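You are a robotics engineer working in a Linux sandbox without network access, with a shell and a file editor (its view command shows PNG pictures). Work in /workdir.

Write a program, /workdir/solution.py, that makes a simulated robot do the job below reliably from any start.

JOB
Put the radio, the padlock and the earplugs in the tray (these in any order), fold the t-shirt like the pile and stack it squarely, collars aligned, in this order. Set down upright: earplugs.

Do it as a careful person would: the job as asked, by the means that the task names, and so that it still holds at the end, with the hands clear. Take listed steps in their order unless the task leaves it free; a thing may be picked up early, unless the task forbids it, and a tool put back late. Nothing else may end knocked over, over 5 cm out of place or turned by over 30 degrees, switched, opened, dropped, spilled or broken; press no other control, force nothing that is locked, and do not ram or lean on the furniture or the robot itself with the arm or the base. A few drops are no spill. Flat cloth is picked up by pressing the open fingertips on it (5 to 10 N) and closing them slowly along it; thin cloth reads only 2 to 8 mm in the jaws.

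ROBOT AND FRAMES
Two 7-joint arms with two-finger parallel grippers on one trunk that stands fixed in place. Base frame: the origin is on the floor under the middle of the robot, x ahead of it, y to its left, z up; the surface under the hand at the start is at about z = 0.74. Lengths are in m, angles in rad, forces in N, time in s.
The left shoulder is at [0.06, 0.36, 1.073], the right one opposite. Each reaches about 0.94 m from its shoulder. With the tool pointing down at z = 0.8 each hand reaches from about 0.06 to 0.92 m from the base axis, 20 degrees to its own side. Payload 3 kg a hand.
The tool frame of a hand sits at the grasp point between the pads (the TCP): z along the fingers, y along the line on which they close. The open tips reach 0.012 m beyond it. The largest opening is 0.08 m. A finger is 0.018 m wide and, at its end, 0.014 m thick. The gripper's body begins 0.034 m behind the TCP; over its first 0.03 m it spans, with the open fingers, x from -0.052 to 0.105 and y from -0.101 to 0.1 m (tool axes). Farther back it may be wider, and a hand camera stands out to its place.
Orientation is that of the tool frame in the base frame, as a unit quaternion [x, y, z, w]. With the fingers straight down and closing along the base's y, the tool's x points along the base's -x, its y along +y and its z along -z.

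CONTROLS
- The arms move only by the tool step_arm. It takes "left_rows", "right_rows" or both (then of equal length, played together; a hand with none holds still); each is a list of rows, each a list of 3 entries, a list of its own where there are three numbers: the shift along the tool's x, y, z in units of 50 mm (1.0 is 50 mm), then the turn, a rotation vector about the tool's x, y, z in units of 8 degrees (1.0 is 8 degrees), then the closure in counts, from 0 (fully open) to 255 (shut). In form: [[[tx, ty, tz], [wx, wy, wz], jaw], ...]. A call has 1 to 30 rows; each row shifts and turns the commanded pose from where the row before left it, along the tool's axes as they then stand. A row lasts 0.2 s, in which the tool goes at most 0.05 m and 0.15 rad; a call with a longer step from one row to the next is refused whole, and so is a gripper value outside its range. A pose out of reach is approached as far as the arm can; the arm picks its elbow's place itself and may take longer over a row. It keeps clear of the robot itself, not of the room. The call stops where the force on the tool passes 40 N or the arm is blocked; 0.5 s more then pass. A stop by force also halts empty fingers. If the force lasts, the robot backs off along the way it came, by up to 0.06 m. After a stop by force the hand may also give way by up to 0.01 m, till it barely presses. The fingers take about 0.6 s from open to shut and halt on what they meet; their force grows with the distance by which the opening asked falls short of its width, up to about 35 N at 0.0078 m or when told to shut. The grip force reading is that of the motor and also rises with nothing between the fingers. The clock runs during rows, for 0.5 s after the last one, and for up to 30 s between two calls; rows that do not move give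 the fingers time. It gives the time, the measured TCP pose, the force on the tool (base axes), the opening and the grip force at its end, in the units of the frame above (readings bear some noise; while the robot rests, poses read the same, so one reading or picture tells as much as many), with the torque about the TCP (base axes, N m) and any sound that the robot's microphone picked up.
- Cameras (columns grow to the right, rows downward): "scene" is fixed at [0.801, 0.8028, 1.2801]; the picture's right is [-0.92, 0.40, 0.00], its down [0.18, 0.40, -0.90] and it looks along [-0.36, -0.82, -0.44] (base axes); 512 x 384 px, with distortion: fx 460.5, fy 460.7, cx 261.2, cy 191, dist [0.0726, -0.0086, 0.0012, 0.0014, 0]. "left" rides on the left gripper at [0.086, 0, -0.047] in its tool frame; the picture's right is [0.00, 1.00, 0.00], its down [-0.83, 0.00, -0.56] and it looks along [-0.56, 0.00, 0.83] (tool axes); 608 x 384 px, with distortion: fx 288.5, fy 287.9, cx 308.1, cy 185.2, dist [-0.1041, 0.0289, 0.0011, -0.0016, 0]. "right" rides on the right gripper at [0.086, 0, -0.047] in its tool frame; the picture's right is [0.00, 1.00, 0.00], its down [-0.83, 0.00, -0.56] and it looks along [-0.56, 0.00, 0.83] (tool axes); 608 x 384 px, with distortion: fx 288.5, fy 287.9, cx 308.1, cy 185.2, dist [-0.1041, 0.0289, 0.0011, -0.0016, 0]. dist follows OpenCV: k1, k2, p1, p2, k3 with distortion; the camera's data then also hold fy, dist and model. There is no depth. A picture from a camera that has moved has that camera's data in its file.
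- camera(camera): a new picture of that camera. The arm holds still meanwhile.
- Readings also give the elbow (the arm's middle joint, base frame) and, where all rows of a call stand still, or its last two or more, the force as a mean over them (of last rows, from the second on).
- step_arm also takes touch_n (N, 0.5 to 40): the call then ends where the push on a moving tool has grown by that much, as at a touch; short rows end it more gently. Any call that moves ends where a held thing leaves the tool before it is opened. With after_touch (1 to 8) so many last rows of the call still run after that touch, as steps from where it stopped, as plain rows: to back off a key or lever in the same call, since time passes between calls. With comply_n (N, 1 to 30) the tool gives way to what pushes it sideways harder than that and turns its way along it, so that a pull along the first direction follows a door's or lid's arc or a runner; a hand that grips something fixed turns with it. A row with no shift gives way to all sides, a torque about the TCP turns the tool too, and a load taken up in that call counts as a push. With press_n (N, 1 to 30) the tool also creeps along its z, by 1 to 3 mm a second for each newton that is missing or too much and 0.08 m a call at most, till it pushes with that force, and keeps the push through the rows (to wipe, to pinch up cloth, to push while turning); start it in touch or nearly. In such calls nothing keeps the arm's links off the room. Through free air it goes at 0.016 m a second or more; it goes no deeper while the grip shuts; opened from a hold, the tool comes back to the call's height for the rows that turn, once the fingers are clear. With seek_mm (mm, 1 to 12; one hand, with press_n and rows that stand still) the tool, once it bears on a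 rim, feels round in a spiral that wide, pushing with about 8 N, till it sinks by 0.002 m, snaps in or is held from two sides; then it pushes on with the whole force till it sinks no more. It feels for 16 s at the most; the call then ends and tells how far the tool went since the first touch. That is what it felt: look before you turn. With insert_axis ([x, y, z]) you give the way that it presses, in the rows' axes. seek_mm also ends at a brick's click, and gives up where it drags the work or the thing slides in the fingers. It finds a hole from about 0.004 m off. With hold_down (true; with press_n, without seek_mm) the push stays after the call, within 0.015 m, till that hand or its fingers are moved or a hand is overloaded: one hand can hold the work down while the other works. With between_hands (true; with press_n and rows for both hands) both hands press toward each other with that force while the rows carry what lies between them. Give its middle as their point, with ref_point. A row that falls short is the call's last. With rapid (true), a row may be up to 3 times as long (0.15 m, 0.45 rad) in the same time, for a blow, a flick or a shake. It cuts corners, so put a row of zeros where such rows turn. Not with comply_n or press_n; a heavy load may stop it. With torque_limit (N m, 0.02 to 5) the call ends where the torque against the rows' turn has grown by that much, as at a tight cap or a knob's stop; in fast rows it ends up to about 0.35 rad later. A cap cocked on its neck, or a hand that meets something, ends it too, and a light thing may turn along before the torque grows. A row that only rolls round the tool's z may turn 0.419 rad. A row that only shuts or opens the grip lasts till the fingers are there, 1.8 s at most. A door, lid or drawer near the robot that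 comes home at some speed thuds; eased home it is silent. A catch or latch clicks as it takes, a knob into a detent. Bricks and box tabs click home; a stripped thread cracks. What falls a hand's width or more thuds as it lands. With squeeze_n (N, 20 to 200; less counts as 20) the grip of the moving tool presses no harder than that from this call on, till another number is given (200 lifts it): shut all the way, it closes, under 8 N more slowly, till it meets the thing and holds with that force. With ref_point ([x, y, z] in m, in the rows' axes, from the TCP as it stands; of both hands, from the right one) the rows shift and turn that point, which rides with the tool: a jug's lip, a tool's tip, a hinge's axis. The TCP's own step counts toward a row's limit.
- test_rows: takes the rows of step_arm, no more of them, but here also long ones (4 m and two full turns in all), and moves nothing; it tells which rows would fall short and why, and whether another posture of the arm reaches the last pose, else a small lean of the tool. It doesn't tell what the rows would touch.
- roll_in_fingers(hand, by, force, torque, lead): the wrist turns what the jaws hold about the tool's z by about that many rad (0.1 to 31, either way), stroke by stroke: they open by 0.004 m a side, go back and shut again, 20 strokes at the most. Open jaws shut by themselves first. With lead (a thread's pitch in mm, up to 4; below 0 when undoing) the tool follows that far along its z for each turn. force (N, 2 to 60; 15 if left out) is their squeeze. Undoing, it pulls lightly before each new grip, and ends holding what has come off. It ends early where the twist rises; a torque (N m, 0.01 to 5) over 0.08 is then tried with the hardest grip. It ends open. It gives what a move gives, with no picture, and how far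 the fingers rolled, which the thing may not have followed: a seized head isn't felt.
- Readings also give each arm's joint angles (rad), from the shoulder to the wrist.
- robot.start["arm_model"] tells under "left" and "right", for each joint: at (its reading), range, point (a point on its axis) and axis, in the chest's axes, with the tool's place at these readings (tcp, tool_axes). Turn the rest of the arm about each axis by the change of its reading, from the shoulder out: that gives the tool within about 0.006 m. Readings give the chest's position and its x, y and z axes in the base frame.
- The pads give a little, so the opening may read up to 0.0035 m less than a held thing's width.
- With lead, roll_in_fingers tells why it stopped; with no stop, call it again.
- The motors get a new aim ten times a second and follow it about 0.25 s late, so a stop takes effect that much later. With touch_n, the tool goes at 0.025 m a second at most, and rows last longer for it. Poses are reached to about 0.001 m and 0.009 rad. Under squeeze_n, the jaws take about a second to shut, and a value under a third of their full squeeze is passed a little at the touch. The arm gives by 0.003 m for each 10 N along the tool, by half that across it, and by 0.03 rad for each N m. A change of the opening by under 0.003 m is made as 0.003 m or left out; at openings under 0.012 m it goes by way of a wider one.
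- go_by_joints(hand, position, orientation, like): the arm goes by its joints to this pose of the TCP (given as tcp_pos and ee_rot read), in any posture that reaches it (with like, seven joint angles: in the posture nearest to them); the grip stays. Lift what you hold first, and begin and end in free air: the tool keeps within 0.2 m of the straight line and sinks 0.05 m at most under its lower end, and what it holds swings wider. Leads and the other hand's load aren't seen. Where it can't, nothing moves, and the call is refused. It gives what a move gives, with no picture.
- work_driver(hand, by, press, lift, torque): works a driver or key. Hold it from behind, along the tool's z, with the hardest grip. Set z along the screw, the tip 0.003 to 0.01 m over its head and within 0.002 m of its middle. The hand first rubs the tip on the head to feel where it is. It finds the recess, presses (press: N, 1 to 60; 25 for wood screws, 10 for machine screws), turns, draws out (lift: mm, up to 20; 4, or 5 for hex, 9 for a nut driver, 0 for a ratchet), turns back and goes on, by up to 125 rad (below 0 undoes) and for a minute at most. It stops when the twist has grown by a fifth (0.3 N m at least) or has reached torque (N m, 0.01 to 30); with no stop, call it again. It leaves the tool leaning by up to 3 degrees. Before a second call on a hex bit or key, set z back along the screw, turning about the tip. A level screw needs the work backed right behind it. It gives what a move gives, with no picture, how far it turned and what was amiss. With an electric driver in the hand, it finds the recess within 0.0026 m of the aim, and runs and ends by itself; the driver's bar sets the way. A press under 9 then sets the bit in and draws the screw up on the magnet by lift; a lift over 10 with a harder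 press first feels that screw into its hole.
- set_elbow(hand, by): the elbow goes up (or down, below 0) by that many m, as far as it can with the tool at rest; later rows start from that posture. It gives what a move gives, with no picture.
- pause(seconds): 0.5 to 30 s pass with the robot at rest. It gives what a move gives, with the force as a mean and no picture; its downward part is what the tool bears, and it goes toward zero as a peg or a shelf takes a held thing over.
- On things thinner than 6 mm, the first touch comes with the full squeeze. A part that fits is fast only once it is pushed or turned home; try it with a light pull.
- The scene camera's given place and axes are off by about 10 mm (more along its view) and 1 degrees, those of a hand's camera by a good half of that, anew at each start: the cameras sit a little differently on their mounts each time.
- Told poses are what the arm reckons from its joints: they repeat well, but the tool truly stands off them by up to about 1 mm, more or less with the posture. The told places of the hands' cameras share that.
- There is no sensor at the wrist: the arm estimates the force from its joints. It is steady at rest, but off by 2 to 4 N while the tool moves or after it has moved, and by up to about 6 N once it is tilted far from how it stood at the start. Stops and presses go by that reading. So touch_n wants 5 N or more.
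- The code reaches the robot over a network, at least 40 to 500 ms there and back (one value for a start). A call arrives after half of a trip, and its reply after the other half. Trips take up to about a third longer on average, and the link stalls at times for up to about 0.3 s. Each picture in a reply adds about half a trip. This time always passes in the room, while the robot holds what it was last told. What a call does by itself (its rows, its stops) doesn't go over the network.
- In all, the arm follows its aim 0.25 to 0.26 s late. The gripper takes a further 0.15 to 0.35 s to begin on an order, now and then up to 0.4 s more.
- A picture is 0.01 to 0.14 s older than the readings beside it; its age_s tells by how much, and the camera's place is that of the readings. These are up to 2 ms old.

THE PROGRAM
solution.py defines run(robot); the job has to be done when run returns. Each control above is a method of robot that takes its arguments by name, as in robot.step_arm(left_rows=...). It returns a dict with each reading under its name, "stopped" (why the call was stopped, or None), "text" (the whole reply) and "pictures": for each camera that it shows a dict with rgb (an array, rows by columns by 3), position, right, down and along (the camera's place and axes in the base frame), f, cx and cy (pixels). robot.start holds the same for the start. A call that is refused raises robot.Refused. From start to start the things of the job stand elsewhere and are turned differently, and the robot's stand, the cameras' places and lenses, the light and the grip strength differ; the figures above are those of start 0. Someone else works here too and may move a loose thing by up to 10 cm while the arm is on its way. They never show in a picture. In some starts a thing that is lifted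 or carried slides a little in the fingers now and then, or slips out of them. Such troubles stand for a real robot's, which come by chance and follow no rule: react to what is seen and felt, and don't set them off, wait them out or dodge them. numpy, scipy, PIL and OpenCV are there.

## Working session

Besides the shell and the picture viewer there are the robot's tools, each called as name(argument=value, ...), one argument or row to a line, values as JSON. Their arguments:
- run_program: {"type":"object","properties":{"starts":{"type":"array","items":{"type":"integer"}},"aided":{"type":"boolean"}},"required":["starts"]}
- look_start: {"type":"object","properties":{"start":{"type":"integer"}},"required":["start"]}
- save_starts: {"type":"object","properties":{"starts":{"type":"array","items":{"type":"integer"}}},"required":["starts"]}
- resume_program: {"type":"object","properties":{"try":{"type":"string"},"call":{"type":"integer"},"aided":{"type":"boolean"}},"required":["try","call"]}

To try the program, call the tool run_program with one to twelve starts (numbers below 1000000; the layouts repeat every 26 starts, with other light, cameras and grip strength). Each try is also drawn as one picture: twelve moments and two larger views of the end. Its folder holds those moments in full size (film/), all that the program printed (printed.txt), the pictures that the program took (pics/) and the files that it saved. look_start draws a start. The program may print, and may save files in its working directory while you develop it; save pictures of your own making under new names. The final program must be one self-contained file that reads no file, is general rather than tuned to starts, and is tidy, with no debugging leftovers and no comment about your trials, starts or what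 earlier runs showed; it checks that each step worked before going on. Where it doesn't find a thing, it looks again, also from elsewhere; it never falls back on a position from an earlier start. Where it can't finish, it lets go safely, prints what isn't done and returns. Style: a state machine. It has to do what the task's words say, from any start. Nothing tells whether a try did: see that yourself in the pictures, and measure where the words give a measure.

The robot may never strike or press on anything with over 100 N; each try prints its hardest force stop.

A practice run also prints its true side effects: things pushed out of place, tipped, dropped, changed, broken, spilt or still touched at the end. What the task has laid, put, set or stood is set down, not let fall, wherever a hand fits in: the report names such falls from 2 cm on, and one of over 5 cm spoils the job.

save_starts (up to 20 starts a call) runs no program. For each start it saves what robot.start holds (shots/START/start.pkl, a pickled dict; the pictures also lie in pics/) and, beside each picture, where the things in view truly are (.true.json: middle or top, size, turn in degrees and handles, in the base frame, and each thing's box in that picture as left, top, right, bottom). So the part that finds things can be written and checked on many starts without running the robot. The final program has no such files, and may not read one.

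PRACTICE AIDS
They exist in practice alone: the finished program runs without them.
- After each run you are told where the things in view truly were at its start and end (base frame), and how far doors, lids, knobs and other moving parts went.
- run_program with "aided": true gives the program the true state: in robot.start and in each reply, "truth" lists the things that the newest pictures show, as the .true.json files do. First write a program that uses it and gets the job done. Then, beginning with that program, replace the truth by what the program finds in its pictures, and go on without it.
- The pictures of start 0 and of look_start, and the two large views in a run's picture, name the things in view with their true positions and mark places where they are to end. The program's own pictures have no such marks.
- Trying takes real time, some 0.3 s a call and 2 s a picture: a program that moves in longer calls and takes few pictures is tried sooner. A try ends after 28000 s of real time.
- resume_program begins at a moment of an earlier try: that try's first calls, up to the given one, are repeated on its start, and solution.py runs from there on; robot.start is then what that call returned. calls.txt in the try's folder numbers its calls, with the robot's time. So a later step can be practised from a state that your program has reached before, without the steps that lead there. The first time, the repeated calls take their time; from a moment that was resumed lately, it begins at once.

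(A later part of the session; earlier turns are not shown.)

```bash
cd /workdir && cat src/a_head.py src/c_arm.py
```

```text
"""Put the radio, padlock and earplugs in the tray, then fold the t-shirt and stack it on the pile."""
import itertools
import math
import time
from collections import Counter

import cv2
import numpy as np
from scipy import ndimage
from scipy.optimize import least_squares, minimize
from scipy.spatial.transform import Rotation

HANDS = ("left", "right")
OTHER = {"left": "right", "right": "left"}
SIDE = {"left": 1.0, "right": -1.0}
TABLE_Z = 0.74
UP = np.array([0.0, 0.0, 1.0])
FINGERS_DOWN = np.diag([-1.0, 1.0, -1.0])
QUARTER = math.pi / 2


class Trouble(Exception):
    """A step could not be carried out."""


# ---------------------------------------------------------------- geometry

def turn(vector):
    """Rotation matrix of a rotation vector."""
    x, y, z = vector
    angle = math.sqrt(x * x + y * y + z * z)
    if angle < 1e-15:
        return np.eye(3)
    k = np.array([[0.0, -z, y], [z, 0.0, -x], [-y, x, 0.0]]) / angle
    return np.eye(3) + math.sin(angle) * k + (1 - math.cos(angle)) * (k @ k)


def turn_vector(matrix):
    return Rotation.from_matrix(matrix).as_rotvec()


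def wrap(angle, period=2 * math.pi):
    return (angle + period / 2) % period - period / 2


def heading(angle):
    return np.array([math.cos(angle), math.sin(angle)])


def angle_of(v):
    return math.atan2(v[1], v[0])


def unit(v):
    return np.asarray(v, float) / max(np.linalg.norm(v), 1e-9)


def left_of(v):
    return np.array([-v[1], v[0]])


def at(xy, height):
    """The point over xy at a height above the table."""
    return np.array([xy[0], xy[1], TABLE_Z + height])


def pose(xy, height, yaw=0.0, pitch=0.0, roll=0.0):
    """Fingers down, the camera looking along yaw; pitch swings the fingers the way it looks, roll to its left."""
    return np.array([xy[0], xy[1], TABLE_Z + height, yaw, pitch, roll])


def aimed(xy, height, yaw, pitch):
    """The pose from which the hand's camera has a place on the table in the middle of its picture."""
    ahead = -0.086 * math.cos(pitch) - 0.047 * math.sin(pitch)
    ahead += (height + 0.047 * math.cos(pitch) - 0.086 * math.sin(pitch)) * math.tan(pitch + 0.54)
    return pose(xy - ahead * heading(yaw), height, yaw, pitch)


def raised(p, height):
    """The same pose at another height above the table."""
    return np.r_[p[:2], TABLE_Z + height, p[3:]]


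def tool_axes(p):
    return turn((0, 0, p[3])) @ turn((p[5], -p[4], 0)) @ FINGERS_DOWN


def rectangle(centre, angle, half):
    along = heading(angle)
    return np.array([centre + i * half[0] * along + j * half[1] * left_of(along)
                     for i, j in ((1, 1), (-1, 1), (-1, -1), (1, -1))])


def disk(radius):
    r = max(1, int(round(radius)))
    return cv2.getStructuringElement(cv2.MORPH_ELLIPSE, (2 * r + 1, 2 * r + 1))


def opened(mask, radius):
    return cv2.morphologyEx(mask.astype(np.uint8), cv2.MORPH_OPEN, disk(radius)) > 0


def closed(mask, radius):
    return cv2.morphologyEx(mask.astype(np.uint8), cv2.MORPH_CLOSE, disk(radius)) > 0


def grown(mask, radius):
    return cv2.distanceTransform((~mask).astype(np.uint8), cv2.DIST_L2, 5) <= radius + 0.01


def shrunk(mask, radius):
    return ~grown(~mask, radius)


def filled(mask):
    outlines, _ = cv2.findContours(mask.astype(np.uint8), cv2.RETR_EXTERNAL, cv2.CHAIN_APPROX_SIMPLE)
    return cv2.drawContours(np.zeros(mask.shape, np.uint8), outlines, -1, 1, cv2.FILLED) > 0


def hull(mask):
    outline = cv2.convexHull(cv2.findNonZero(mask.astype(np.uint8)))
    return cv2.fillConvexPoly(np.zeros(mask.shape, np.uint8), outline, 1) > 0


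def blobs(mask, least=1):
    """The connected parts of a mask with at least so many pixels, largest first."""
    count, labels, stats, _ = cv2.connectedComponentsWithStats(mask.astype(np.uint8))
    order = sorted(range(1, count), key=lambda i: -stats[i, cv2.CC_STAT_AREA])
    return [labels == i for i in order if stats[i, cv2.CC_STAT_AREA] >= least]



# ---------------------------------------------------------------- arms

class Arm:
    """One arm's kinematics, to foresee whether it reaches a pose and where its links will pass."""

    SPAN = 0.692
    HAND_BALLS = np.array([(x, y, -0.05, 0.017) for x in (-0.017, 0.017) for y in (-0.086, 0.086)]
                          + [(0, y, -0.08, 0.032) for y in (-0.07, 0.07)]
                          + [(0.088, 0, -0.055, 0.022), (-0.032, 0, -0.058, 0.024), (0.05, 0, -0.125, 0.04),
                             (0, 0, -0.14, 0.055), (0, 0, -0.207, 0.062), (0, 0, -0.255, 0.05)])

    def __init__(self, model, chest, chest_axes):
        chest, chest_axes = np.array(chest), np.array(chest_axes)
        self.zero, self.limits = np.array(model["at"]), np.array(model["range"])
        self.points = chest + np.array(model["point"]) @ chest_axes
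        self.axes = np.array([unit(a) for a in np.array(model["axis"]) @ chest_axes])
        self.tcp = chest + np.array(model["tcp"]) @ chest_axes
        self.tool = (np.array(model["tool_axes"]) @ chest_axes).T
        self.shoulder = self.points[1]
        self.cross = np.array([np.cross(np.eye(3), a) for a in self.axes])

    def forward(self, joints):
        """The TCP, the tool's axes, and a point on and the direction of each joint's axis."""
        angles = (joints - self.zero)[:, None, None]
        turns = np.eye(3) + np.sin(angles) * self.cross + (1 - np.cos(angles)) * (self.cross @ self.cross)
        rotation, shift = np.eye(3), np.zeros(3)
        points, axes = np.empty((7, 3)), np.empty((7, 3))
        for i in range(7):
            points[i], axes[i] = rotation @ self.points[i] + shift, rotation @ self.axes[i]
            rotation = rotation @ turns[i]
            shift = points[i] - rotation @ self.points[i]
        return rotation @ self.tcp + shift, rotation @ self.tool, points, axes

    def advance(self, joints, goal, free=np.ones(7), rounds=5):
        """The joints after the least motion of the free ones to a pose, and the arm's balls there; or None."""
        axes_wanted = tool_axes(goal)
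        for _ in range(rounds):
            tcp, tool, points, axes = self.forward(joints)
            spin = axes_wanted @ tool.T
            error = np.r_[goal[:3] - tcp, 0.5 * (spin - spin.T)[[2, 0, 1], [1, 2, 0]]]
            if np.abs(error).max() < 0.002:
                inside = (joints > self.limits[:, 0] - 0.005) & (joints < self.limits[:, 1] + 0.005)
                return (joints, self.balls(tcp, tool, points, axes)) if inside.all() else None
            jacobian = np.r_[np.cross(axes, tcp - points).T, axes.T] * free
            step = jacobian.T @ np.linalg.solve(jacobian @ jacobian.T + 1e-4 * np.eye(6), error)
            joints = joints + step * min(1.0, 0.5 / np.abs(step).max())
        return None

    def posture(self, goal, twist=0.0):
        """Joints for a pose with the elbow up, twisted to the left by so much; or None."""
        bearing = angle_of(goal[:2] - self.shoulder[:2])
        seed = np.array([bearing + twist, 0.3, -twist, 1.9, 0.0, 0.9, goal[3] - bearing])
        seed[[0, 2, 6]] *= np.sign(self.axes[[0, 2, 6], 2])
        reached = self.advance(seed, goal, np.array([1, 1, 0, 1, 1, 1, 1]), 20)
        return reached and reached[0]

    def balls(self, tcp, tool, points, axes):
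        """Balls (x, y, z, radius) that wrap the hand, the forearm and the elbow."""
        elbow, wrist = points[3], points[5]
        links = [(*elbow - 0.04 * axes[3], 0.07), (*elbow + 0.04 * axes[3], 0.07), (*(2 * elbow + wrist) / 3, 0.075),
                 (*wrist, 0.065), (*wrist - 0.075 * axes[5], 0.056), (*(elbow + 2 * wrist) / 3 - 0.07 * axes[5], 0.05)]
        return np.r_[np.c_[tcp + self.HAND_BALLS[:, :3] @ tool.T, self.HAND_BALLS[:, 3]], links]

    def wrist(self, places, p):
        """Where the wrist's centre and its bulge would be with the TCP at these places, turned like pose p."""
        along = tool_axes(p)[:, 2]
        flange = places - 0.207 * along
        back = self.shoulder - flange
        back -= (back @ along)[..., None] * along
        back /= np.linalg.norm(back, axis=-1, keepdims=True)
        return flange + 0.088 * back, flange + 0.088 * back + 0.075 * back @ np.cross(np.eye(3), along)

    def span(self, p):
        """How far the wrist's centre is from the shoulder in a pose."""
        return np.linalg.norm(self.wrist(p[:3], p)[0] - self.shoulder)

    def fits(self, places, p, walls):
        """A quick guess at whether the arm has reach and room with its TCP at these places."""
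        centre, bulge = self.wrist(places, p)
        roomy = [bulge[..., :2] @ normal - offset > 0.065 for normal, offset in walls]
        return np.all(roomy + [np.linalg.norm(centre - self.shoulder, axis=-1) < self.SPAN], 0)

    def leaned(self, p):
        """The pose with the fingers swung outward by as little as brings it within reach."""
        if self.span(p) <= self.SPAN:
            return p
        outward = np.r_[0, 0, 0, 0, heading(angle_of(p[:2] - self.shoulder[:2]) - p[3])]
        low, high = 0.0, 1.25
        for _ in range(9):
            middle = (low + high) / 2
            low, high = (low, middle) if self.span(p + middle * outward) <= self.SPAN else (middle, high)
        return p + high * outward

    def lean(self, p):
        """By how much the fingers have to swing outward to reach a pose."""
        return np.linalg.norm(self.leaned(p) - p)

    def yaws(self, xy, yaw, period=2 * math.pi):
        """All yaws equal to this one up to the period that the last joint can take over xy."""
        bearing = angle_of(np.asarray(xy) - self.shoulder[:2])
        low, high = np.sort(self.limits[6] * self.axes[6, 2] / abs(self.axes[6, 2])) + bearing
        first = low + 0.1 + (yaw - low - 0.1) % period
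        return list(np.arange(first, high - 0.1, period))


class Body:
    """Both arms: their readings, their moves and their cameras."""

    def __init__(self, robot):
        self.robot, self.reply = robot, robot.start
        start = robot.start
        self.arms = {h: Arm(start["arm_model"][h], start["chest position"], start["chest axes"]) for h in HANDS}
        self.jaws = {h: self.counts(self.gap(h)) for h in HANDS}
        self.mounts = {h: np.zeros(6) for h in HANDS}
        self.greens = dict.fromkeys(HANDS)
        self.walls = []

    @staticmethod
    def counts(opening):
        return int(np.clip(round(255 * (1 - opening / 0.08)), 0, 255))

    def gap(self, hand):
        return self.reply[hand + "_finger_gap"]

    def joints(self, hand):
        return np.array(self.reply[hand + "_joint angles"], float)

    def axes(self, hand):
        return Rotation.from_quat(self.reply[hand + "_ee_rot"]).as_matrix()

    def pose(self, hand):
        axes = self.axes(hand)
        lean = unit(axes[:2, 2]) * math.acos(np.clip(-axes[2, 2], -1, 1))
        yaw = angle_of((turn((lean[1], -lean[0], 0)).T @ axes @ FINGERS_DOWN)[:, 0])
        arm = self.arms[hand]
        rough = (angle_of(self.reply[hand + "_tcp_pos"][:2] - arm.shoulder[:2])
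                 + self.joints(hand)[6] * np.sign(arm.axes[6, 2]))
        yaw = rough + wrap(yaw - rough)
        return np.r_[self.reply[hand + "_tcp_pos"], yaw, lean @ heading(yaw), lean @ left_of(heading(yaw))]

    def balls(self, hand):
        """Balls round the arm as it stands, with one for the fingers."""
        arm = self.arms[hand]
        return np.r_[arm.balls(*arm.forward(self.joints(hand))), [(*self.pose(hand)[:3], 0.02 + self.gap(hand) / 2)]]

    def view(self, picture, hand):
        view = View(picture, hand, self.gap(hand), self.greens[hand])
        view.mount(self.mounts[hand])
        for ball in self.balls(OTHER[hand]):
            view.hide_ball(ball[:3], ball[3] + 0.015)
        self.greens[hand] = view.green
        return view

    def look(self, hand):
        return self.view(self.robot.camera(camera=hand)["pictures"][hand], hand)

    def sample(self, paths, shift, spin, lean=True, starts=None):
        """Cut the hands' paths, which have equally many waypoints, into common steps no longer than given."""
        hands = list(paths)
        corners = np.array([[(starts or {}).get(h, self.pose(h)), *paths[h]] for h in hands]).swapaxes(0, 1)

        def cost(a, b):
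            gap = b - a
            return max(np.linalg.norm(gap[:, :3], axis=1).max() / shift, np.linalg.norm(gap[:, 3:], axis=1).max() / spin)

        def fitted(poses):
            return np.array([self.arms[h].leaned(p) for h, p in zip(hands, poses)]) if lean else poses

        steps, last = [], corners[0]
        for goal in corners[1:]:
            first, goal = last, fitted(goal)
            count = max(1, math.ceil(cost(first, goal) - 1e-6))
            for share in np.arange(1, count + 1) / count:
                here = fitted(first + (goal - first) * share)
                parts = max(1, math.ceil(cost(last, here) - 1e-6))
                steps += [last + (here - last) * i / parts for i in range(1, parts + 1)]
                last = here
        return {h: [s[i] for s in steps] for i, h in enumerate(hands)}

    def foresee(self, hand, path, start=None, lean=True, solids=()):
        """The least room left to walls and solids along a path, and the pose and joints at its end."""
        first, joints = start or (self.pose(hand), self.joints(hand))
        steps = self.sample({hand: path}, 0.05, 0.25, lean, {hand: first})[hand]
        rooms = []
        for step in [first] + steps:
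            reached = self.arms[hand].advance(joints, step)
            if reached is None:
                return -1.0, None
            joints, balls = reached
            rooms.append(self.room(balls, solids))
        return self.least(rooms), (steps[-1], joints)

    @staticmethod
    def least(rooms):
        """The least of these rooms, but for a first stretch on which the arm only gets out of a tight place."""
        first = next((i for i in range(1, len(rooms)) if rooms[i] < rooms[i - 1] - 0.001), len(rooms) - 1)
        return min(rooms[first:])

    def room(self, balls, solids):
        """The least room between balls and the table, the walls with what may hang on them, and solids."""
        bottoms = balls[:, 2] - balls[:, 3] - TABLE_Z
        trim = np.where(balls[:, 2] + balls[:, 3] > TABLE_Z + 0.11, 0.018, -0.008)
        return min([bottoms.min() + 0.003]
                   + [(balls[:, :2] @ normal - offset - balls[:, 3] - trim).min() for normal, offset in self.walls]
                   + [np.maximum(s.distance(balls[:, :2]) - balls[:, 3], bottoms - s.height + 0.007).min() for s in solids])

    def posture(self, hand, goal, twist, solids):
        """Joints for a pose in which the arm is clear of walls and solids; or None."""
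        arm = self.arms[hand]
        joints = arm.posture(goal, twist)
        return None if joints is None or self.room(arm.balls(*arm.forward(joints)), solids) < 0.01 else joints

    def play(self, steps, jaws, **options):
        """Send the steps as rows; tell whether the hands got to the last one."""
        count = len(next(iter(steps.values())))
        for first in range(0, count, 30):
            rows = {}
            for hand, poses in steps.items():
                place, axes = self.pose(hand)[:3], self.axes(hand)
                rows[hand + "_rows"] = []
                for p, jaw in zip(poses[first:first + 30], jaws[hand][first:]):
                    shift, spin = axes.T @ (p[:3] - place), turn_vector(axes.T @ tool_axes(p))
                    rows[hand + "_rows"].append([(shift / 0.05).tolist(), (spin / math.radians(8)).tolist(), int(jaw)])
                    place, axes, self.jaws[hand] = p[:3], tool_axes(p), int(jaw)
            self.reply = self.robot.step_arm(**rows, **options)
            ends = {h: poses[:first + 30][-1] for h, poses in steps.items()}
            if self.reply["stopped"] or any(np.linalg.norm(self.pose(h)[:3] - p[:3]) > 0.007
                                            or abs(self.pose(h)[3] - p[3]) > 0.06 for h, p in ends.items()):
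                return False
        return True

    def move(self, paths, speed=0.22, spin=0.68, opening=None, lean=True, **options):
        """Move the hands along their waypoints together; tell whether they arrived."""
        steps = self.sample(paths, 0.2 * speed, 0.2 * spin, lean)
        if speed > 0.22 or spin > 0.68:
            options["rapid"] = True
        jaws = {h: [self.jaws[h] if opening is None else self.counts(opening)] * len(steps[h]) for h in steps}
        return self.play(steps, jaws, **options)

    def travel(self, paths, **options):
        """A move through free air, which has to arrive."""
        if not self.move(paths, **options):
            raise Trouble(f"the arm did not get there ({self.reply['stopped'] or 'out of reach'})")

    def swing_room(self, hand, joints, solids=()):
        """The least room on the way to these joints when all of them turn evenly."""
        arm, first = self.arms[hand], self.joints(hand)
        way = np.linspace(first, joints, 3 + int(np.abs(joints - first).max() / 0.25))
        return self.least([self.room(arm.balls(*arm.forward(q)), solids) for q in way])

    def swing(self, hand, goal, joints):
        """Go to a pose by the joints, in the posture given."""
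        self.reply = self.robot.go_by_joints(hand=hand, position=goal[:3].tolist(), like=joints.tolist(),
                                             orientation=Rotation.from_matrix(tool_axes(goal)).as_quat().tolist())
        if self.reply["stopped"] or np.linalg.norm(self.pose(hand)[:3] - goal[:3]) > 0.01:
            raise Trouble(f"the arm did not get there ({self.reply['stopped']})")

    def grip(self, openings, rows=1, **options):
        self.jaws.update({h: self.counts(width) for h, width in openings.items()})
        still = {h + "_rows": [[[0, 0, 0], [0, 0, 0], self.jaws[h]]] * rows for h in openings}
        self.reply = self.robot.step_arm(**still, **options)
```

```bash
cd /workdir && cat src/j_job.py src/z_run.py; cat dev/t.py; cat dev/dbg.py; cat dev/f1.py; cat tmp/p1.py
```

```text
# ---------------------------------------------------------------- the state machine

class Job:
    """Each state does one step, checks it and returns the state that comes next."""

    LIMITS = {"survey": 3, "choose_item": 40, "pick_item": 36, "place_item": 30, "aim_item": 10, "check_item": 36,
              "read_shirt": 120, "tow_tip": 6, "take_tip": 10, "hoist": 14, "take_second": 14, "take_pair": 12, "open_out": 20,
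              "shake_out": 14, "fold_side": 30, "shift_shirt": 24, "line_up": 36, "slide_packet": 14, "pull_pile": 8,
              "push_pile": 8, "stack": 6, "check_stack": 8, "return_pile": 16}
    OPENING = ("hoist", "take_second", "take_pair", "open_out", "shake_out")

    def __init__(self, robot):
        self.body = Body(robot)
        self.shoulders = {h: arm.shoulder for h, arm in self.body.arms.items()}
        self.cloth = ClothMoves(self.body)
        self.table = self.tray = self.pile = self.heap = self.way = None
        self.shirt = self.tow = self.tail = self.sheet = self.packet = self.home = self.stopover = self.goal = None
        self.folds, self.shakes, self.margin = 0, 0, 0.02
        self.items, self.stowed, self.given_up = {}, set(), set()
        self.visits, self.troubles = Counter(), Counter()
        self.laid_out = self.halved = self.stacked = self.ending = False

    def run(self, state="survey"):
        while state != "finish":
            state = self.step(state)
        self.finish()

    def step(self, state):
        self.visits[state] += 1
        if self.visits[state] > self.LIMITS.get(state, 4):
            return self.give_up()
        try:
            return getattr(self, state)()
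        except (Trouble, self.body.robot.Refused) as trouble:
            return self.recover(state, trouble)

    def recover(self, state, trouble):
        print(f"{state}: {trouble}")
        if state in self.OPENING and any(self.cloth.holds(h) and self.body.pose(h)[2] > TABLE_Z + 0.1 for h in HANDS):
            return "hoist"
        if state in ("fold_half", "stack"):
            self.cloth.put_back()
        self.let_go()
        if state in ("survey", "check_stack", "return_pile"):
            return state
        if state == "read_shirt":
            self.troubles["t-shirt"] += 1
            return state if self.troubles["t-shirt"] < 5 else self.give_up()
        if state.endswith("_item") and self.way:
            self.troubles[self.way.kind.name] += 1
            if self.troubles[self.way.kind.name] > 6:
                self.given_up.add(self.way.kind.name)
            return "choose_item" if state == "check_item" else "check_item"
        return "read_shirt"

    def give_up(self):
        """End the job, after pushing the pile back if that has been moved."""
        ended, self.ending = self.ending, True
        if self.visits["hoist"] > self.LIMITS["hoist"]:
            self.cloth.put_back()
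        self.let_go()
        return "return_pile" if self.home and not ended else "finish"

    def let_go(self):
        """Set down whatever the hands hold, open them and lift them clear."""
        for hand in HANDS:
            if self.body.jaws[hand] == 255 and self.body.gap(hand) > 0.001:
                self.body.move({hand: [raised(self.body.pose(hand), 0.013)]}, touch_n=6, lean=False)
                self.body.grip({hand: self.body.gap(hand) + 0.02}, rows=3)
        for hand in HANDS:
            here = self.body.pose(hand)
            if here[2] < TABLE_Z + 0.14:
                self.body.move({hand: [raised(here, 0.15)]}, speed=0.12)

    def finish(self):
        self.let_go()
        missing = [f"the {kind.name} not in the tray" for kind in ITEMS if kind.name not in self.stowed]
        missing += [] if self.stacked else ["the t-shirt not folded and stacked"]
        print("Not done: " + ", ".join(missing) if missing else "Done.")

    # ------------------------------------------------------------ looking

    def go(self, hand, goals, twist=0.0):
        """Bring the empty hand through free air to the first of these poses it can get to; tell whether it did."""
        body, solids = self.body, [s for s in (self.tray, self.pile, self.heap) if s is not None]
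        here = body.pose(hand)
        for goal in goals:
            joints = body.posture(hand, goal, twist, solids)
            if joints is None:
                continue
            if here[2] < TABLE_Z + 0.16:
                body.travel({hand: [raised(here, 0.17)]})
            if np.linalg.norm(goal - here) < 0.15 and np.abs(joints - body.joints(hand)).max() < 0.3:
                body.travel({hand: [goal]})
                return True
            for inward in (0.0, 0.1, 0.1):
                here = body.pose(hand)
                if inward and body.walls:
                    normal = min(body.walls, key=lambda w: here[:2] @ w[0] - w[1])[0]
                    body.travel({hand: [here + np.r_[inward * normal, 0, 0, 0, 0]]})
                if body.swing_room(hand, joints, solids) > 0.008:
                    body.swing(hand, goal, joints)
                    return True
        return False

    def park(self, hand, far=False):
        """Draw the hand back to its own side, and farther out if need be."""
        here, home = self.body.pose(hand), self.shoulders[hand][:2]
        spots = [home + (ahead, SIDE[hand] * out) for ahead, out in ((0.3, 0.27), (0.36, 0.04), (0.36, -0.04), (0.3, -0.14))]
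        spots = spots if far else spots[1:]
        if np.linalg.norm(here[:2] - spots[0]) > 0.1 or here[2] < TABLE_Z + 0.19:
            self.go(hand, [pose(spot, 0.34, np.clip(here[3], -1.5, 1.5)) for spot in spots])

    def overlook(self, xy, height=0.3, hands=None):
        """A picture from above a place, by a hand that can get there; None if neither can."""
        for hand in hands or sorted(HANDS, key=lambda h: np.linalg.norm(self.shoulders[h][:2] - xy)):
            bearing = angle_of(xy - self.shoulders[hand][:2])
            yaws = [self.body.pose(hand)[3]] + [bearing - SIDE[hand] * k * 0.8 for k in range(4)]
            goals = [aimed(xy, height, yaw, pitch) for pitch in (-0.35, -0.15, 0.05, 0.25) for yaw in yaws]
            goals = [g for g in goals if self.body.arms[hand].fits(g[:3], g, self.body.walls)]
            if goals:
                self.make_way(hand, xy)
                if self.go(hand, goals):
                    return self.body.look(hand)
        return None

    def make_way(self, hand, *places):
        """Park the other hand if it is near where this one is going."""
        line = np.concatenate([np.linspace(self.body.pose(hand)[:2], xy, 10) for xy in places])
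        if np.linalg.norm(line - self.body.pose(OTHER[hand])[:2], axis=1).min() < 0.4:
            self.park(OTHER[hand], far=(SIDE[OTHER[hand]] * line[:, 1]).max() > 0.2)

    def survey(self):
        """Find the table and its walls, calibrate the hand cameras, and find all things of the job."""
        body, start = self.body, self.body.robot.start
        first = self.visits["survey"] == 1
        views = [body.view(start["pictures"][h], h) for h in HANDS] if first else [body.look(h) for h in HANDS]
        ahead = 0.42 + 0.06 * (self.visits["survey"] - 1)
        vantages = (("left", (ahead, 0.16), 0.58, 0.0, -0.25), ("right", (ahead, -0.25), 0.58, 0.0, -0.25),
                    ("left", (ahead + 0.16, 0.25), 0.4, -1.3, -0.15), ("left", (ahead + 0.08, 0.3), 0.42, 1.2, -0.15),
                    ("left", (ahead, 0.44), 0.42, 0.0, -0.1), ("right", (ahead + 0.12, -0.2), 0.4, 1.3, -0.15),
                    ("right", (ahead + 0.08, -0.2), 0.42, -0.7, -0.15))
        for number, (hand, xy, height, yaw, pitch) in enumerate(vantages):
            if self.go(hand, [pose(np.add(xy, shift), height, yaw, pitch) for shift in ((0, 0), (-0.06, 0.1))]):
                views.append(body.look(hand))
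            if number < 2:
                body.walls = Table(views, self.shoulders.values()).walls
        for view in views:
            view.mount(np.zeros(6))
        body.mounts = calibrate(views, Grid((0.2, -0.8), (1.2, 0.9), 0.003))
        for view in views:
            view.mount(body.mounts[view.hand])
        self.table = Table(views, self.shoulders.values())
        body.walls = self.table.walls
        self.tray, self.pile = find_tray(views), find_pile(views)
        if self.tray is None or self.pile is None:
            raise Trouble("the tray or the pile is not in view")
        self.heap = find_heap(views, self.table, self.pile)
        self.items = {kind.name: kind.find(views, self.table) for kind in ITEMS}
        return "choose_item"

    # ------------------------------------------------------------ things into the tray

    def solids(self, but=None):
        others = [k.whole(self.items[k.name]) for k in ITEMS if k is not but and self.items[k.name] is not None]
        return [s for s in (self.tray, self.pile, self.heap) if s is not None] + others

    def contents(self, but):
        return [k.whole(self.items[k.name]) for k in ITEMS if k is not but and k.name in self.stowed]

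    def search(self, kind):
        """Look for a thing from above where it was last seen, then along the whole table."""
        last = self.items[kind.name]
        middle = self.table.across(self.tray.centre)
        places = [] if last is None else [last.centre]
        for xy in places + [self.table.place(0.22, middle + across) for across in (0.05, 0.35, 0.65)]:
            view = self.overlook(xy, 0.36)
            box = view and kind.find([view], self.table)
            if box is not None:
                return kind.find([view], self.table, box.centre) or box
        return None

    def aim(self, way, state):
        """Choose the transfer's place in the tray."""
        slots = tray_slots(self.body, way, self.tray, self.contents(way.kind), self.table)
        return workable(self.body, way, state, slots, TRAY_FLOOR, self.solids(way.kind))

    def transfers(self, kind):
        """Transfers into the tray, then those to a spot where the other hand can take over."""
        box, solids = self.items[kind.name], self.solids(kind)
        hands = sorted(HANDS, key=lambda h: np.linalg.norm(self.shoulders[h][:2] - self.tray.centre))
        for hand in hands:
            if np.linalg.norm(self.shoulders[hand][:2] - self.tray.centre) < 0.9:
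                yield from (way for way, state in grasps(self.body, hand, kind, box, solids) if self.aim(way, state))
        for way, state in grasps(self.body, hands[1], kind, box, solids):
            if workable(self.body, way, state, handover_spots(way, self.table, solids, self.shoulders), 0.0, solids):
                yield way

    def plan(self, kind):
        """The handiest transfer; after repeated trouble with a thing, a different one."""
        skipped = 3 * max(0, self.troubles[kind.name] - 1)
        return next(itertools.islice(self.transfers(kind), skipped, None), None) or next(self.transfers(kind), None)

    def choose_item(self):
        todo = [kind for kind in ITEMS if kind.name not in self.stowed | self.given_up]
        for kind in todo:
            if self.items[kind.name] is None:
                self.items[kind.name] = self.search(kind)
            self.way = self.items[kind.name] and self.plan(kind)
            if self.way:
                return "pick_item"
        self.given_up.update(kind.name for kind in todo)
        return "read_shirt"

    def pick_item(self):
        body, way = self.body, self.way
        hand, kind = way.hand, way.kind
        self.make_way(hand, way.grasp[:2], way.goal.centre)
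        if not self.go(hand, [way.above(way.ENTRY, body.walls)], way.twist):
            raise Trouble(f"no free way to the {kind.name}")
        body.travel({hand: [way.above(way.HOVER, body.walls)]}, opening=way.opening, lean=False)
        box = self.items[kind.name] = kind.find([body.look(hand)], self.table, way.box.centre)
        if box is None:
            self.items[kind.name] = way.box
            return "check_item"
        box.angle = way.box.angle + (wrap(box.angle - way.box.angle) if kind.tail else 0.0)
        if np.linalg.norm(box.centre - way.box.centre) > 0.012 or abs(box.angle - way.box.angle) > 0.15:
            return "choose_item"
        way.grasp[:4], way.box = way.holding(box)[:4], box
        body.travel({hand: way.descent()}, speed=0.15, lean=False)
        body.move({hand: [way.grasp]}, speed=0.05, touch_n=8, lean=False)
        if body.pose(hand)[2] > way.grasp[2] + 0.006:
            raise Trouble(f"the fingers met something beside the {kind.name}")
        body.grip({hand: 0.0})
        if not self.holds(way):
            raise Trouble(f"the {kind.name} is not in the grip")
        return "place_item"

    def holds(self, way):
        return abs(self.body.gap(way.hand) - 2 * way.kind.half[1]) < 0.008

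    def look_past(self, way):
        """A picture by the hand that holds the thing, with the thing itself left out."""
        view, here = self.body.look(way.hand), self.body.pose(way.hand)
        corners = rectangle(way.goal.centre, way.goal.angle, way.kind.half + 0.006)
        view.hide([at(c, here[2] - way.grasp[2] + h) for c in corners for h in (-0.004, way.kind.height + 0.004)])
        return view

    def place_item(self):
        body, way = self.body, self.way
        hand, kind = way.hand, way.kind
        for goal in way.carry(self.solids(kind)):
            if not (body.move({hand: [goal]}, speed=0.17, lean=False) and self.holds(way)):
                raise Trouble(f"the {kind.name} did not arrive")
        way.grasp, way.box = way.holding(way.goal), way.goal
        if way.floor and not tray_stands(self.look_past(way), self.tray):
            return "aim_item"
        landing = way.landing()
        body.move({hand: [landing - (0, 0, 0.006, 0, 0, 0)]}, speed=0.05, touch_n=6, lean=False)
        if not self.holds(way):
            raise Trouble(f"the {kind.name} left the grip")
        if body.pose(hand)[2] > landing[2] + 0.008:
            return "aim_item"
        body.grip({hand: 2 * kind.half[1] + 0.012}, rows=3)
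        self.items[kind.name] = way.goal
        body.travel({hand: [raised(landing, way.HOVER)]}, speed=0.15, lean=False)
        return "check_item"

    def aim_item(self):
        """With the thing in the hand, look at the tray from higher up and choose the place in it anew."""
        body, way = self.body, self.way
        body.move({way.hand: [raised(way.grasp, 0.22)]}, speed=0.15, lean=False)
        self.tray = find_tray([self.look_past(way)], self.tray) or self.tray
        if not self.aim(way, (body.pose(way.hand), body.joints(way.hand))):
            raise Trouble(f"no place in the tray for the {way.kind.name}")
        return "place_item"

    def check_item(self):
        """See where the thing last handled is now."""
        kind, hand = self.way.kind, self.way.hand
        view = self.body.look(hand)
        box = kind.find([view], self.table, self.body.pose(hand)[:2], floor=TRAY_FLOOR) or self.search(kind)
        if box is None or self.items[kind.name] is not self.way.goal or self.way.goal.distance(box.centre) > -0.005:
            self.items[kind.name] = box
        if box is None:
            self.given_up.add(kind.name)
        elif self.tray.distance(self.items[kind.name].corners).max() < 0.0:
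            self.stowed.add(kind.name)
        return "choose_item"


def run(robot):
    Job(robot).run()

def T(s, tag=""):
    t = s.body.robot.truth.get("blue t-shirt")
    if t and s.table and "own_corners" in t:
        K = np.array(t["own_corners"] + [t["neck"]])
        log("   SHIRT", tag, np.c_[K[:, :2], K[:, 2] - TABLE_Z].round(3).tolist(), "open", t["lies_open"], "top", t["top_z"], "c", t["centre"][:2], "PILE", [(x["centre"][:2], x["yaw"]) for k, x in sorted(s.body.robot.truth.items()) if k.startswith("folded")])
_step2 = Job.step
def step2_(s, state):
    nxt = _step2(s, state)
    B = lambda b: (b.centre.round(3), (2 * b.half).round(3), round(b.angle, 3)) if isinstance(b, Solid) else b
    if state in ("read_shirt", "line_up", "check_stack", "return_pile"):
        try:
            T(s, "-> " + nxt)
            log("   area", s.shirt and round(s.shirt.area, 4), "sheet", B(s.sheet), "packet", B(s.packet), "pile", B(s.pile), "goal", B(getattr(s, "goal", None)), s.stacked)
        except Exception as e: log("dbg", repr(e))
    if time.time() - T0 > CAP and nxt not in ("stack", "check_stack", "return_pile") or time.time() - T0 > CAP + 450: return "finish"
    return nxt
Job.step = step2_
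CAP = 2400
Job.margin = 0.02; Job.stopover = Job.home = Job.goal = Job.tail = None; Job.shakes = 0; Job.laid_out = Job.ending = Job.halved = False
SLIPS = {}; CARRIES = Counter()
_carry = ClothMoves.carry
def carry_(s, paths, **o):
    spy = s.body.robot
    CARRIES[spy.state] += 1
    for (x, y), (state, nth, hand) in SLIPS.items():
        if np.linalg.norm(np.array(HOME0[0]) - (x, y)) < 0.03 and (spy.state, CARRIES[spy.state]) == (state, nth):
            log("FORCED SLIP", hand)
            s.body.jaws[hand] = 150
            s.body.move(paths, **o)
            s.body.grip({hand: 0.0})
            raise Trouble("the cloth left the fingers")
    return _carry(s, paths, **o)
ClothMoves.carry = carry_
HOME0 = []
_survey = Job.survey
def survey_(s):
    r = _survey(s); HOME0[:] = [s.pile.centre]; return r
Job.survey = survey_


# ======================================================= development only
import pickle, os, traceback
LOG = open("log.txt", "w")
T0 = time.time()
SHOTS = []
np.set_printoptions(precision=3, suppress=True, linewidth=200)
def log(*a):
    print(*a, file=LOG, flush=True)
class Spy:
    def __init__(s, r, n=0):
        s.r = r; s.start = r.start; s.Refused = r.Refused; s.n = n; s.truth = {}; s.state = ""
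    def __getattr__(s, name):
        f = getattr(s.r, name)
        def call(**k):
            s.n += 1
            res = f(**k)
            for t in res.get("truth") or []: s.truth[t["name"] + (" low" if t["name"].startswith("folded") and t["centre"][2] < 0.76 else "")] = t
            if name != "camera":
                rows = [v for kk, v in k.items() if kk.endswith("_rows")]
                opts = {kk: v for kk, v in k.items() if not kk.endswith("_rows") and kk not in ("position", "like", "orientation")}
                log(f"  #{s.n} [{res['clock']:.1f}|{time.time()-T0:.0f}] {name[:4]} n={len(rows[0]) if rows else ''} {opts or ''}", *[
                    f"{h[0]}:{np.round(res[h+'_tcp_pos'],3)} g{res[h+'_finger_gap']*1000:.1f} F{np.round(res[h+'_contact_force'],0)}" for h in HANDS if h + "_rows" in k or not rows],
                    (res["stopped"] or "")[:70])
            return res
        return call
_view = Body.view
def view_(s, picture, hand):
    v = _view(s, picture, hand)
    ok, png = cv2.imencode(".png", v.rgb)
    pic = {k: x for k, x in picture.items() if k != "rgb"}
    SHOTS.append(dict(state=s.robot.state, n=s.robot.n, hand=hand, pic=pic, png=png, gap=s.gap(hand), clear=np.packbits(v.clear), mount=s.mounts[hand], truth=dict(s.robot.truth)))
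    with open("shots.pkl", "ab") as f: pickle.dump(SHOTS[-1], f)
    log(f"  #{s.robot.n} look {hand} shot {len(SHOTS)-1}")
    return v
Body.view = view_
def plain(o):
    if isinstance(o, Counter): return o
    if isinstance(o, dict): return {k: plain(v) for k, v in o.items() if k not in ("robot", "pictures")}
    if isinstance(o, (list, tuple)): return type(o)(plain(v) for v in o)
    if type(o).__name__ == "Kind": return {"__kind__": o.name}
    if type(o).__name__ == "View": return None
    if hasattr(o, "__dict__") and type(o).__name__ in globals(): return {"__class__": type(o).__name__, **plain(o.__dict__)}
    return o
def unplain(o):
    if isinstance(o, Counter): return o
    if isinstance(o, dict):
        if "__kind__" in o: return [k for k in ITEMS if k.name == o["__kind__"]][0]
        d = {k: unplain(v) for k, v in o.items() if k != "__class__"}
        if "__class__" in o:
            if o["__class__"] not in globals(): return None
            x = object.__new__(globals()[o["__class__"]]); x.__dict__.update(d); return x
        return d
    if isinstance(o, (list, tuple)): return type(o)(unplain(v) for v in o)
    return o
_step = Job.step
def step_(s, state):
    spy = s.body.robot
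    spy.state = state
    log(f"STATE {state} after #{spy.n} cpu {time.process_time():.1f}")
    import zlib
    with open(f"state_{spy.n}.pkl", "wb") as f: f.write(zlib.compress(pickle.dumps((state, plain(s))), 1))
    if state in STOP_AT: return "finish"
    return _step(s, state)
Job.step = step_
_rec = Job.recover
def rec_(s, state, trouble):
    log("TROUBLE", state, trouble, "line", traceback.extract_tb(trouble.__traceback__)[1].lineno)
    return _rec(s, state, trouble)
Job.recover = rec_
STOP_AT = ()
RESUME = None
def run(robot):
    if RESUME and "arm_model" not in robot.start or RESUME and robot.start["clock"] > 0:
        import zlib
        path, n, first = RESUME[:3]
        state, data = pickle.loads(zlib.decompress(open(f"/workdir/runs/{path}/state_{n}.pkl", "rb").read()))
        job = unplain(data); job.cloth = ClothMoves(job.body); job.body.robot = Spy(robot, RESUME[3] if len(RESUME) > 3 else n)
        if len(RESUME) > 3:
            job.body.reply = robot.start; job.body.jaws = {h: 255 if job.body.gap(h) < 0.01 else job.body.counts(job.body.gap(h)) for h in HANDS}
        job.run(first or state)
    else:
        Job(Spy(robot)).run()
# log the true place of the strip at each waypoint of the half fold
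def tr(body, tag):
    body.robot.camera(camera="scene"); t = body.robot.truth["blue t-shirt"]; K = np.array(t["own_corners"] + [t["neck"]])
    over = K[:2, 0].mean() + 0.8 * np.minimum(K[:2, 2] - TABLE_Z, 0).mean()
    log("   AT", tag, "x", K[:, 0], "z", K[:, 2] - TABLE_Z, "centre", t["centre"], "corners x", np.array(t["corners"])[:, 0])
_carry2 = ClothMoves.carry
def carry2(s, paths, **o):
    if s.body.robot.state != "fold_half": return _carry2(s, paths, **o)
    tr(s.body, "start")
    n = len(paths["left"])
    for a, b in zip(CUTS, CUTS[1:] + [n]):
        _carry2(s, {h: p[a:b] for h, p in paths.items()}, **o); tr(s.body, b)
ClothMoves.carry = carry2
_slide2 = ClothMoves.slide
def slide2(s, *a, **k):
    if s.body.robot.state == "fold_half": tr(s.body, "released")
    return _slide2(s, *a, **k)
ClothMoves.slide = slide2
CUTS = [0, 1]
from S import *
P={0:(0.78,0.33,18),1:(0.65,0.30,-8),2:(0.69,0.45,-16),3:(0.62,0.42,12),4:(0.75,0.44,26),5:(0.69,0.53,16),6:(0.78,0.41,25),7:(0.66,0.43,15),8:(0.75,0.40,0),9:(0.68,0.22,-2),10:(0.62,0.47,-13),11:(0.76,0.39,7),12:(0.60,0.47,2),13:(0.58,0.47,7),15:(0.77,0.47,6),17:(0.54,0.47,2),18:(0.82,0.32,-22),19:(0.85,0.52,14),20:(0.64,0.31,-4),24:(0.70,0.41,-10),25:(0.54,0.31,13)}
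edges={0:.44,4:.44,8:.44,15:.44,18:.49,19:.49,3:.34,16:.34,22:.34,25:.29,12:.24,17:.24}
np.set_printoptions(precision=3,suppress=True)
j=job('043_start33',176); j.cloth=ClothMoves(j.body)
class FV:
    def top(s,g):
        o=type('x',(),{})(); o.seen=np.zeros(g.shape,bool); o.table=o.seen; return o
for s,(x,y,a) in P.items():
    if len(sys.argv)>1 and str(s) not in sys.argv[1:]: continue
    t=TR[s]; t={k['name']:k for k in t} if isinstance(t,list) else t
    j.table.edge=edges.get(s,.39); j.tray=Solid(t['tray']['centre'][:2],0,(0.107,0.1),0.04)
    j.home=j.pile=Solid((x-0.008,y-0.004),math.radians(a),(0.111,0.1),0.042); t=time.time()
    j.margin=0.02
    for pulls in range(7):
        b=j.berth(FV())
        if b: break
        if j.table.deep(j.pile.centre)<0.22: j.margin-=0.012; print('margin',j.margin); continue
        j.pile=j.pile.shifted(-0.065*unit(j.pile.centre-(0.06,0.36)))
    if not b: print(s,'none'); continue
    st=j.station(b,j.margin) or j.station(b,j.margin-0.02); sh=b.centre-j.pile.centre; back=np.array((x,y))-b.centre
    print(s,'pulls',pulls,'berth',b.centre,'len',round(np.linalg.norm(sh),2),'dir',round(math.degrees(angle_of(sh))%360),end=' | ')
    stop=j.pile; j.pile=b
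    for k in range(9):
        leg=stop and j.leg(stop,0.025)
        if leg is None: stop,leg=None,j.leg(j.home,0.014)
        if leg is None: break
        t=time.time(); o=next(j.cloth.nudges(j.pile,*leg),None)
        if o is None: print('STUCK',leg,end=''); break
        j.pile=j.pile.shifted(leg[0]*o[3]); print(f"{o[0][0]} {math.degrees(angle_of(leg[0])):.0f}d {o[3]:.2f}/{leg[1]:.2f} y{o[1][3]:.1f} t{o[2]} ({time.time()-t:.1f}s);",end=' ')
    print('err',j.pile.centre-j.home.centre)
```

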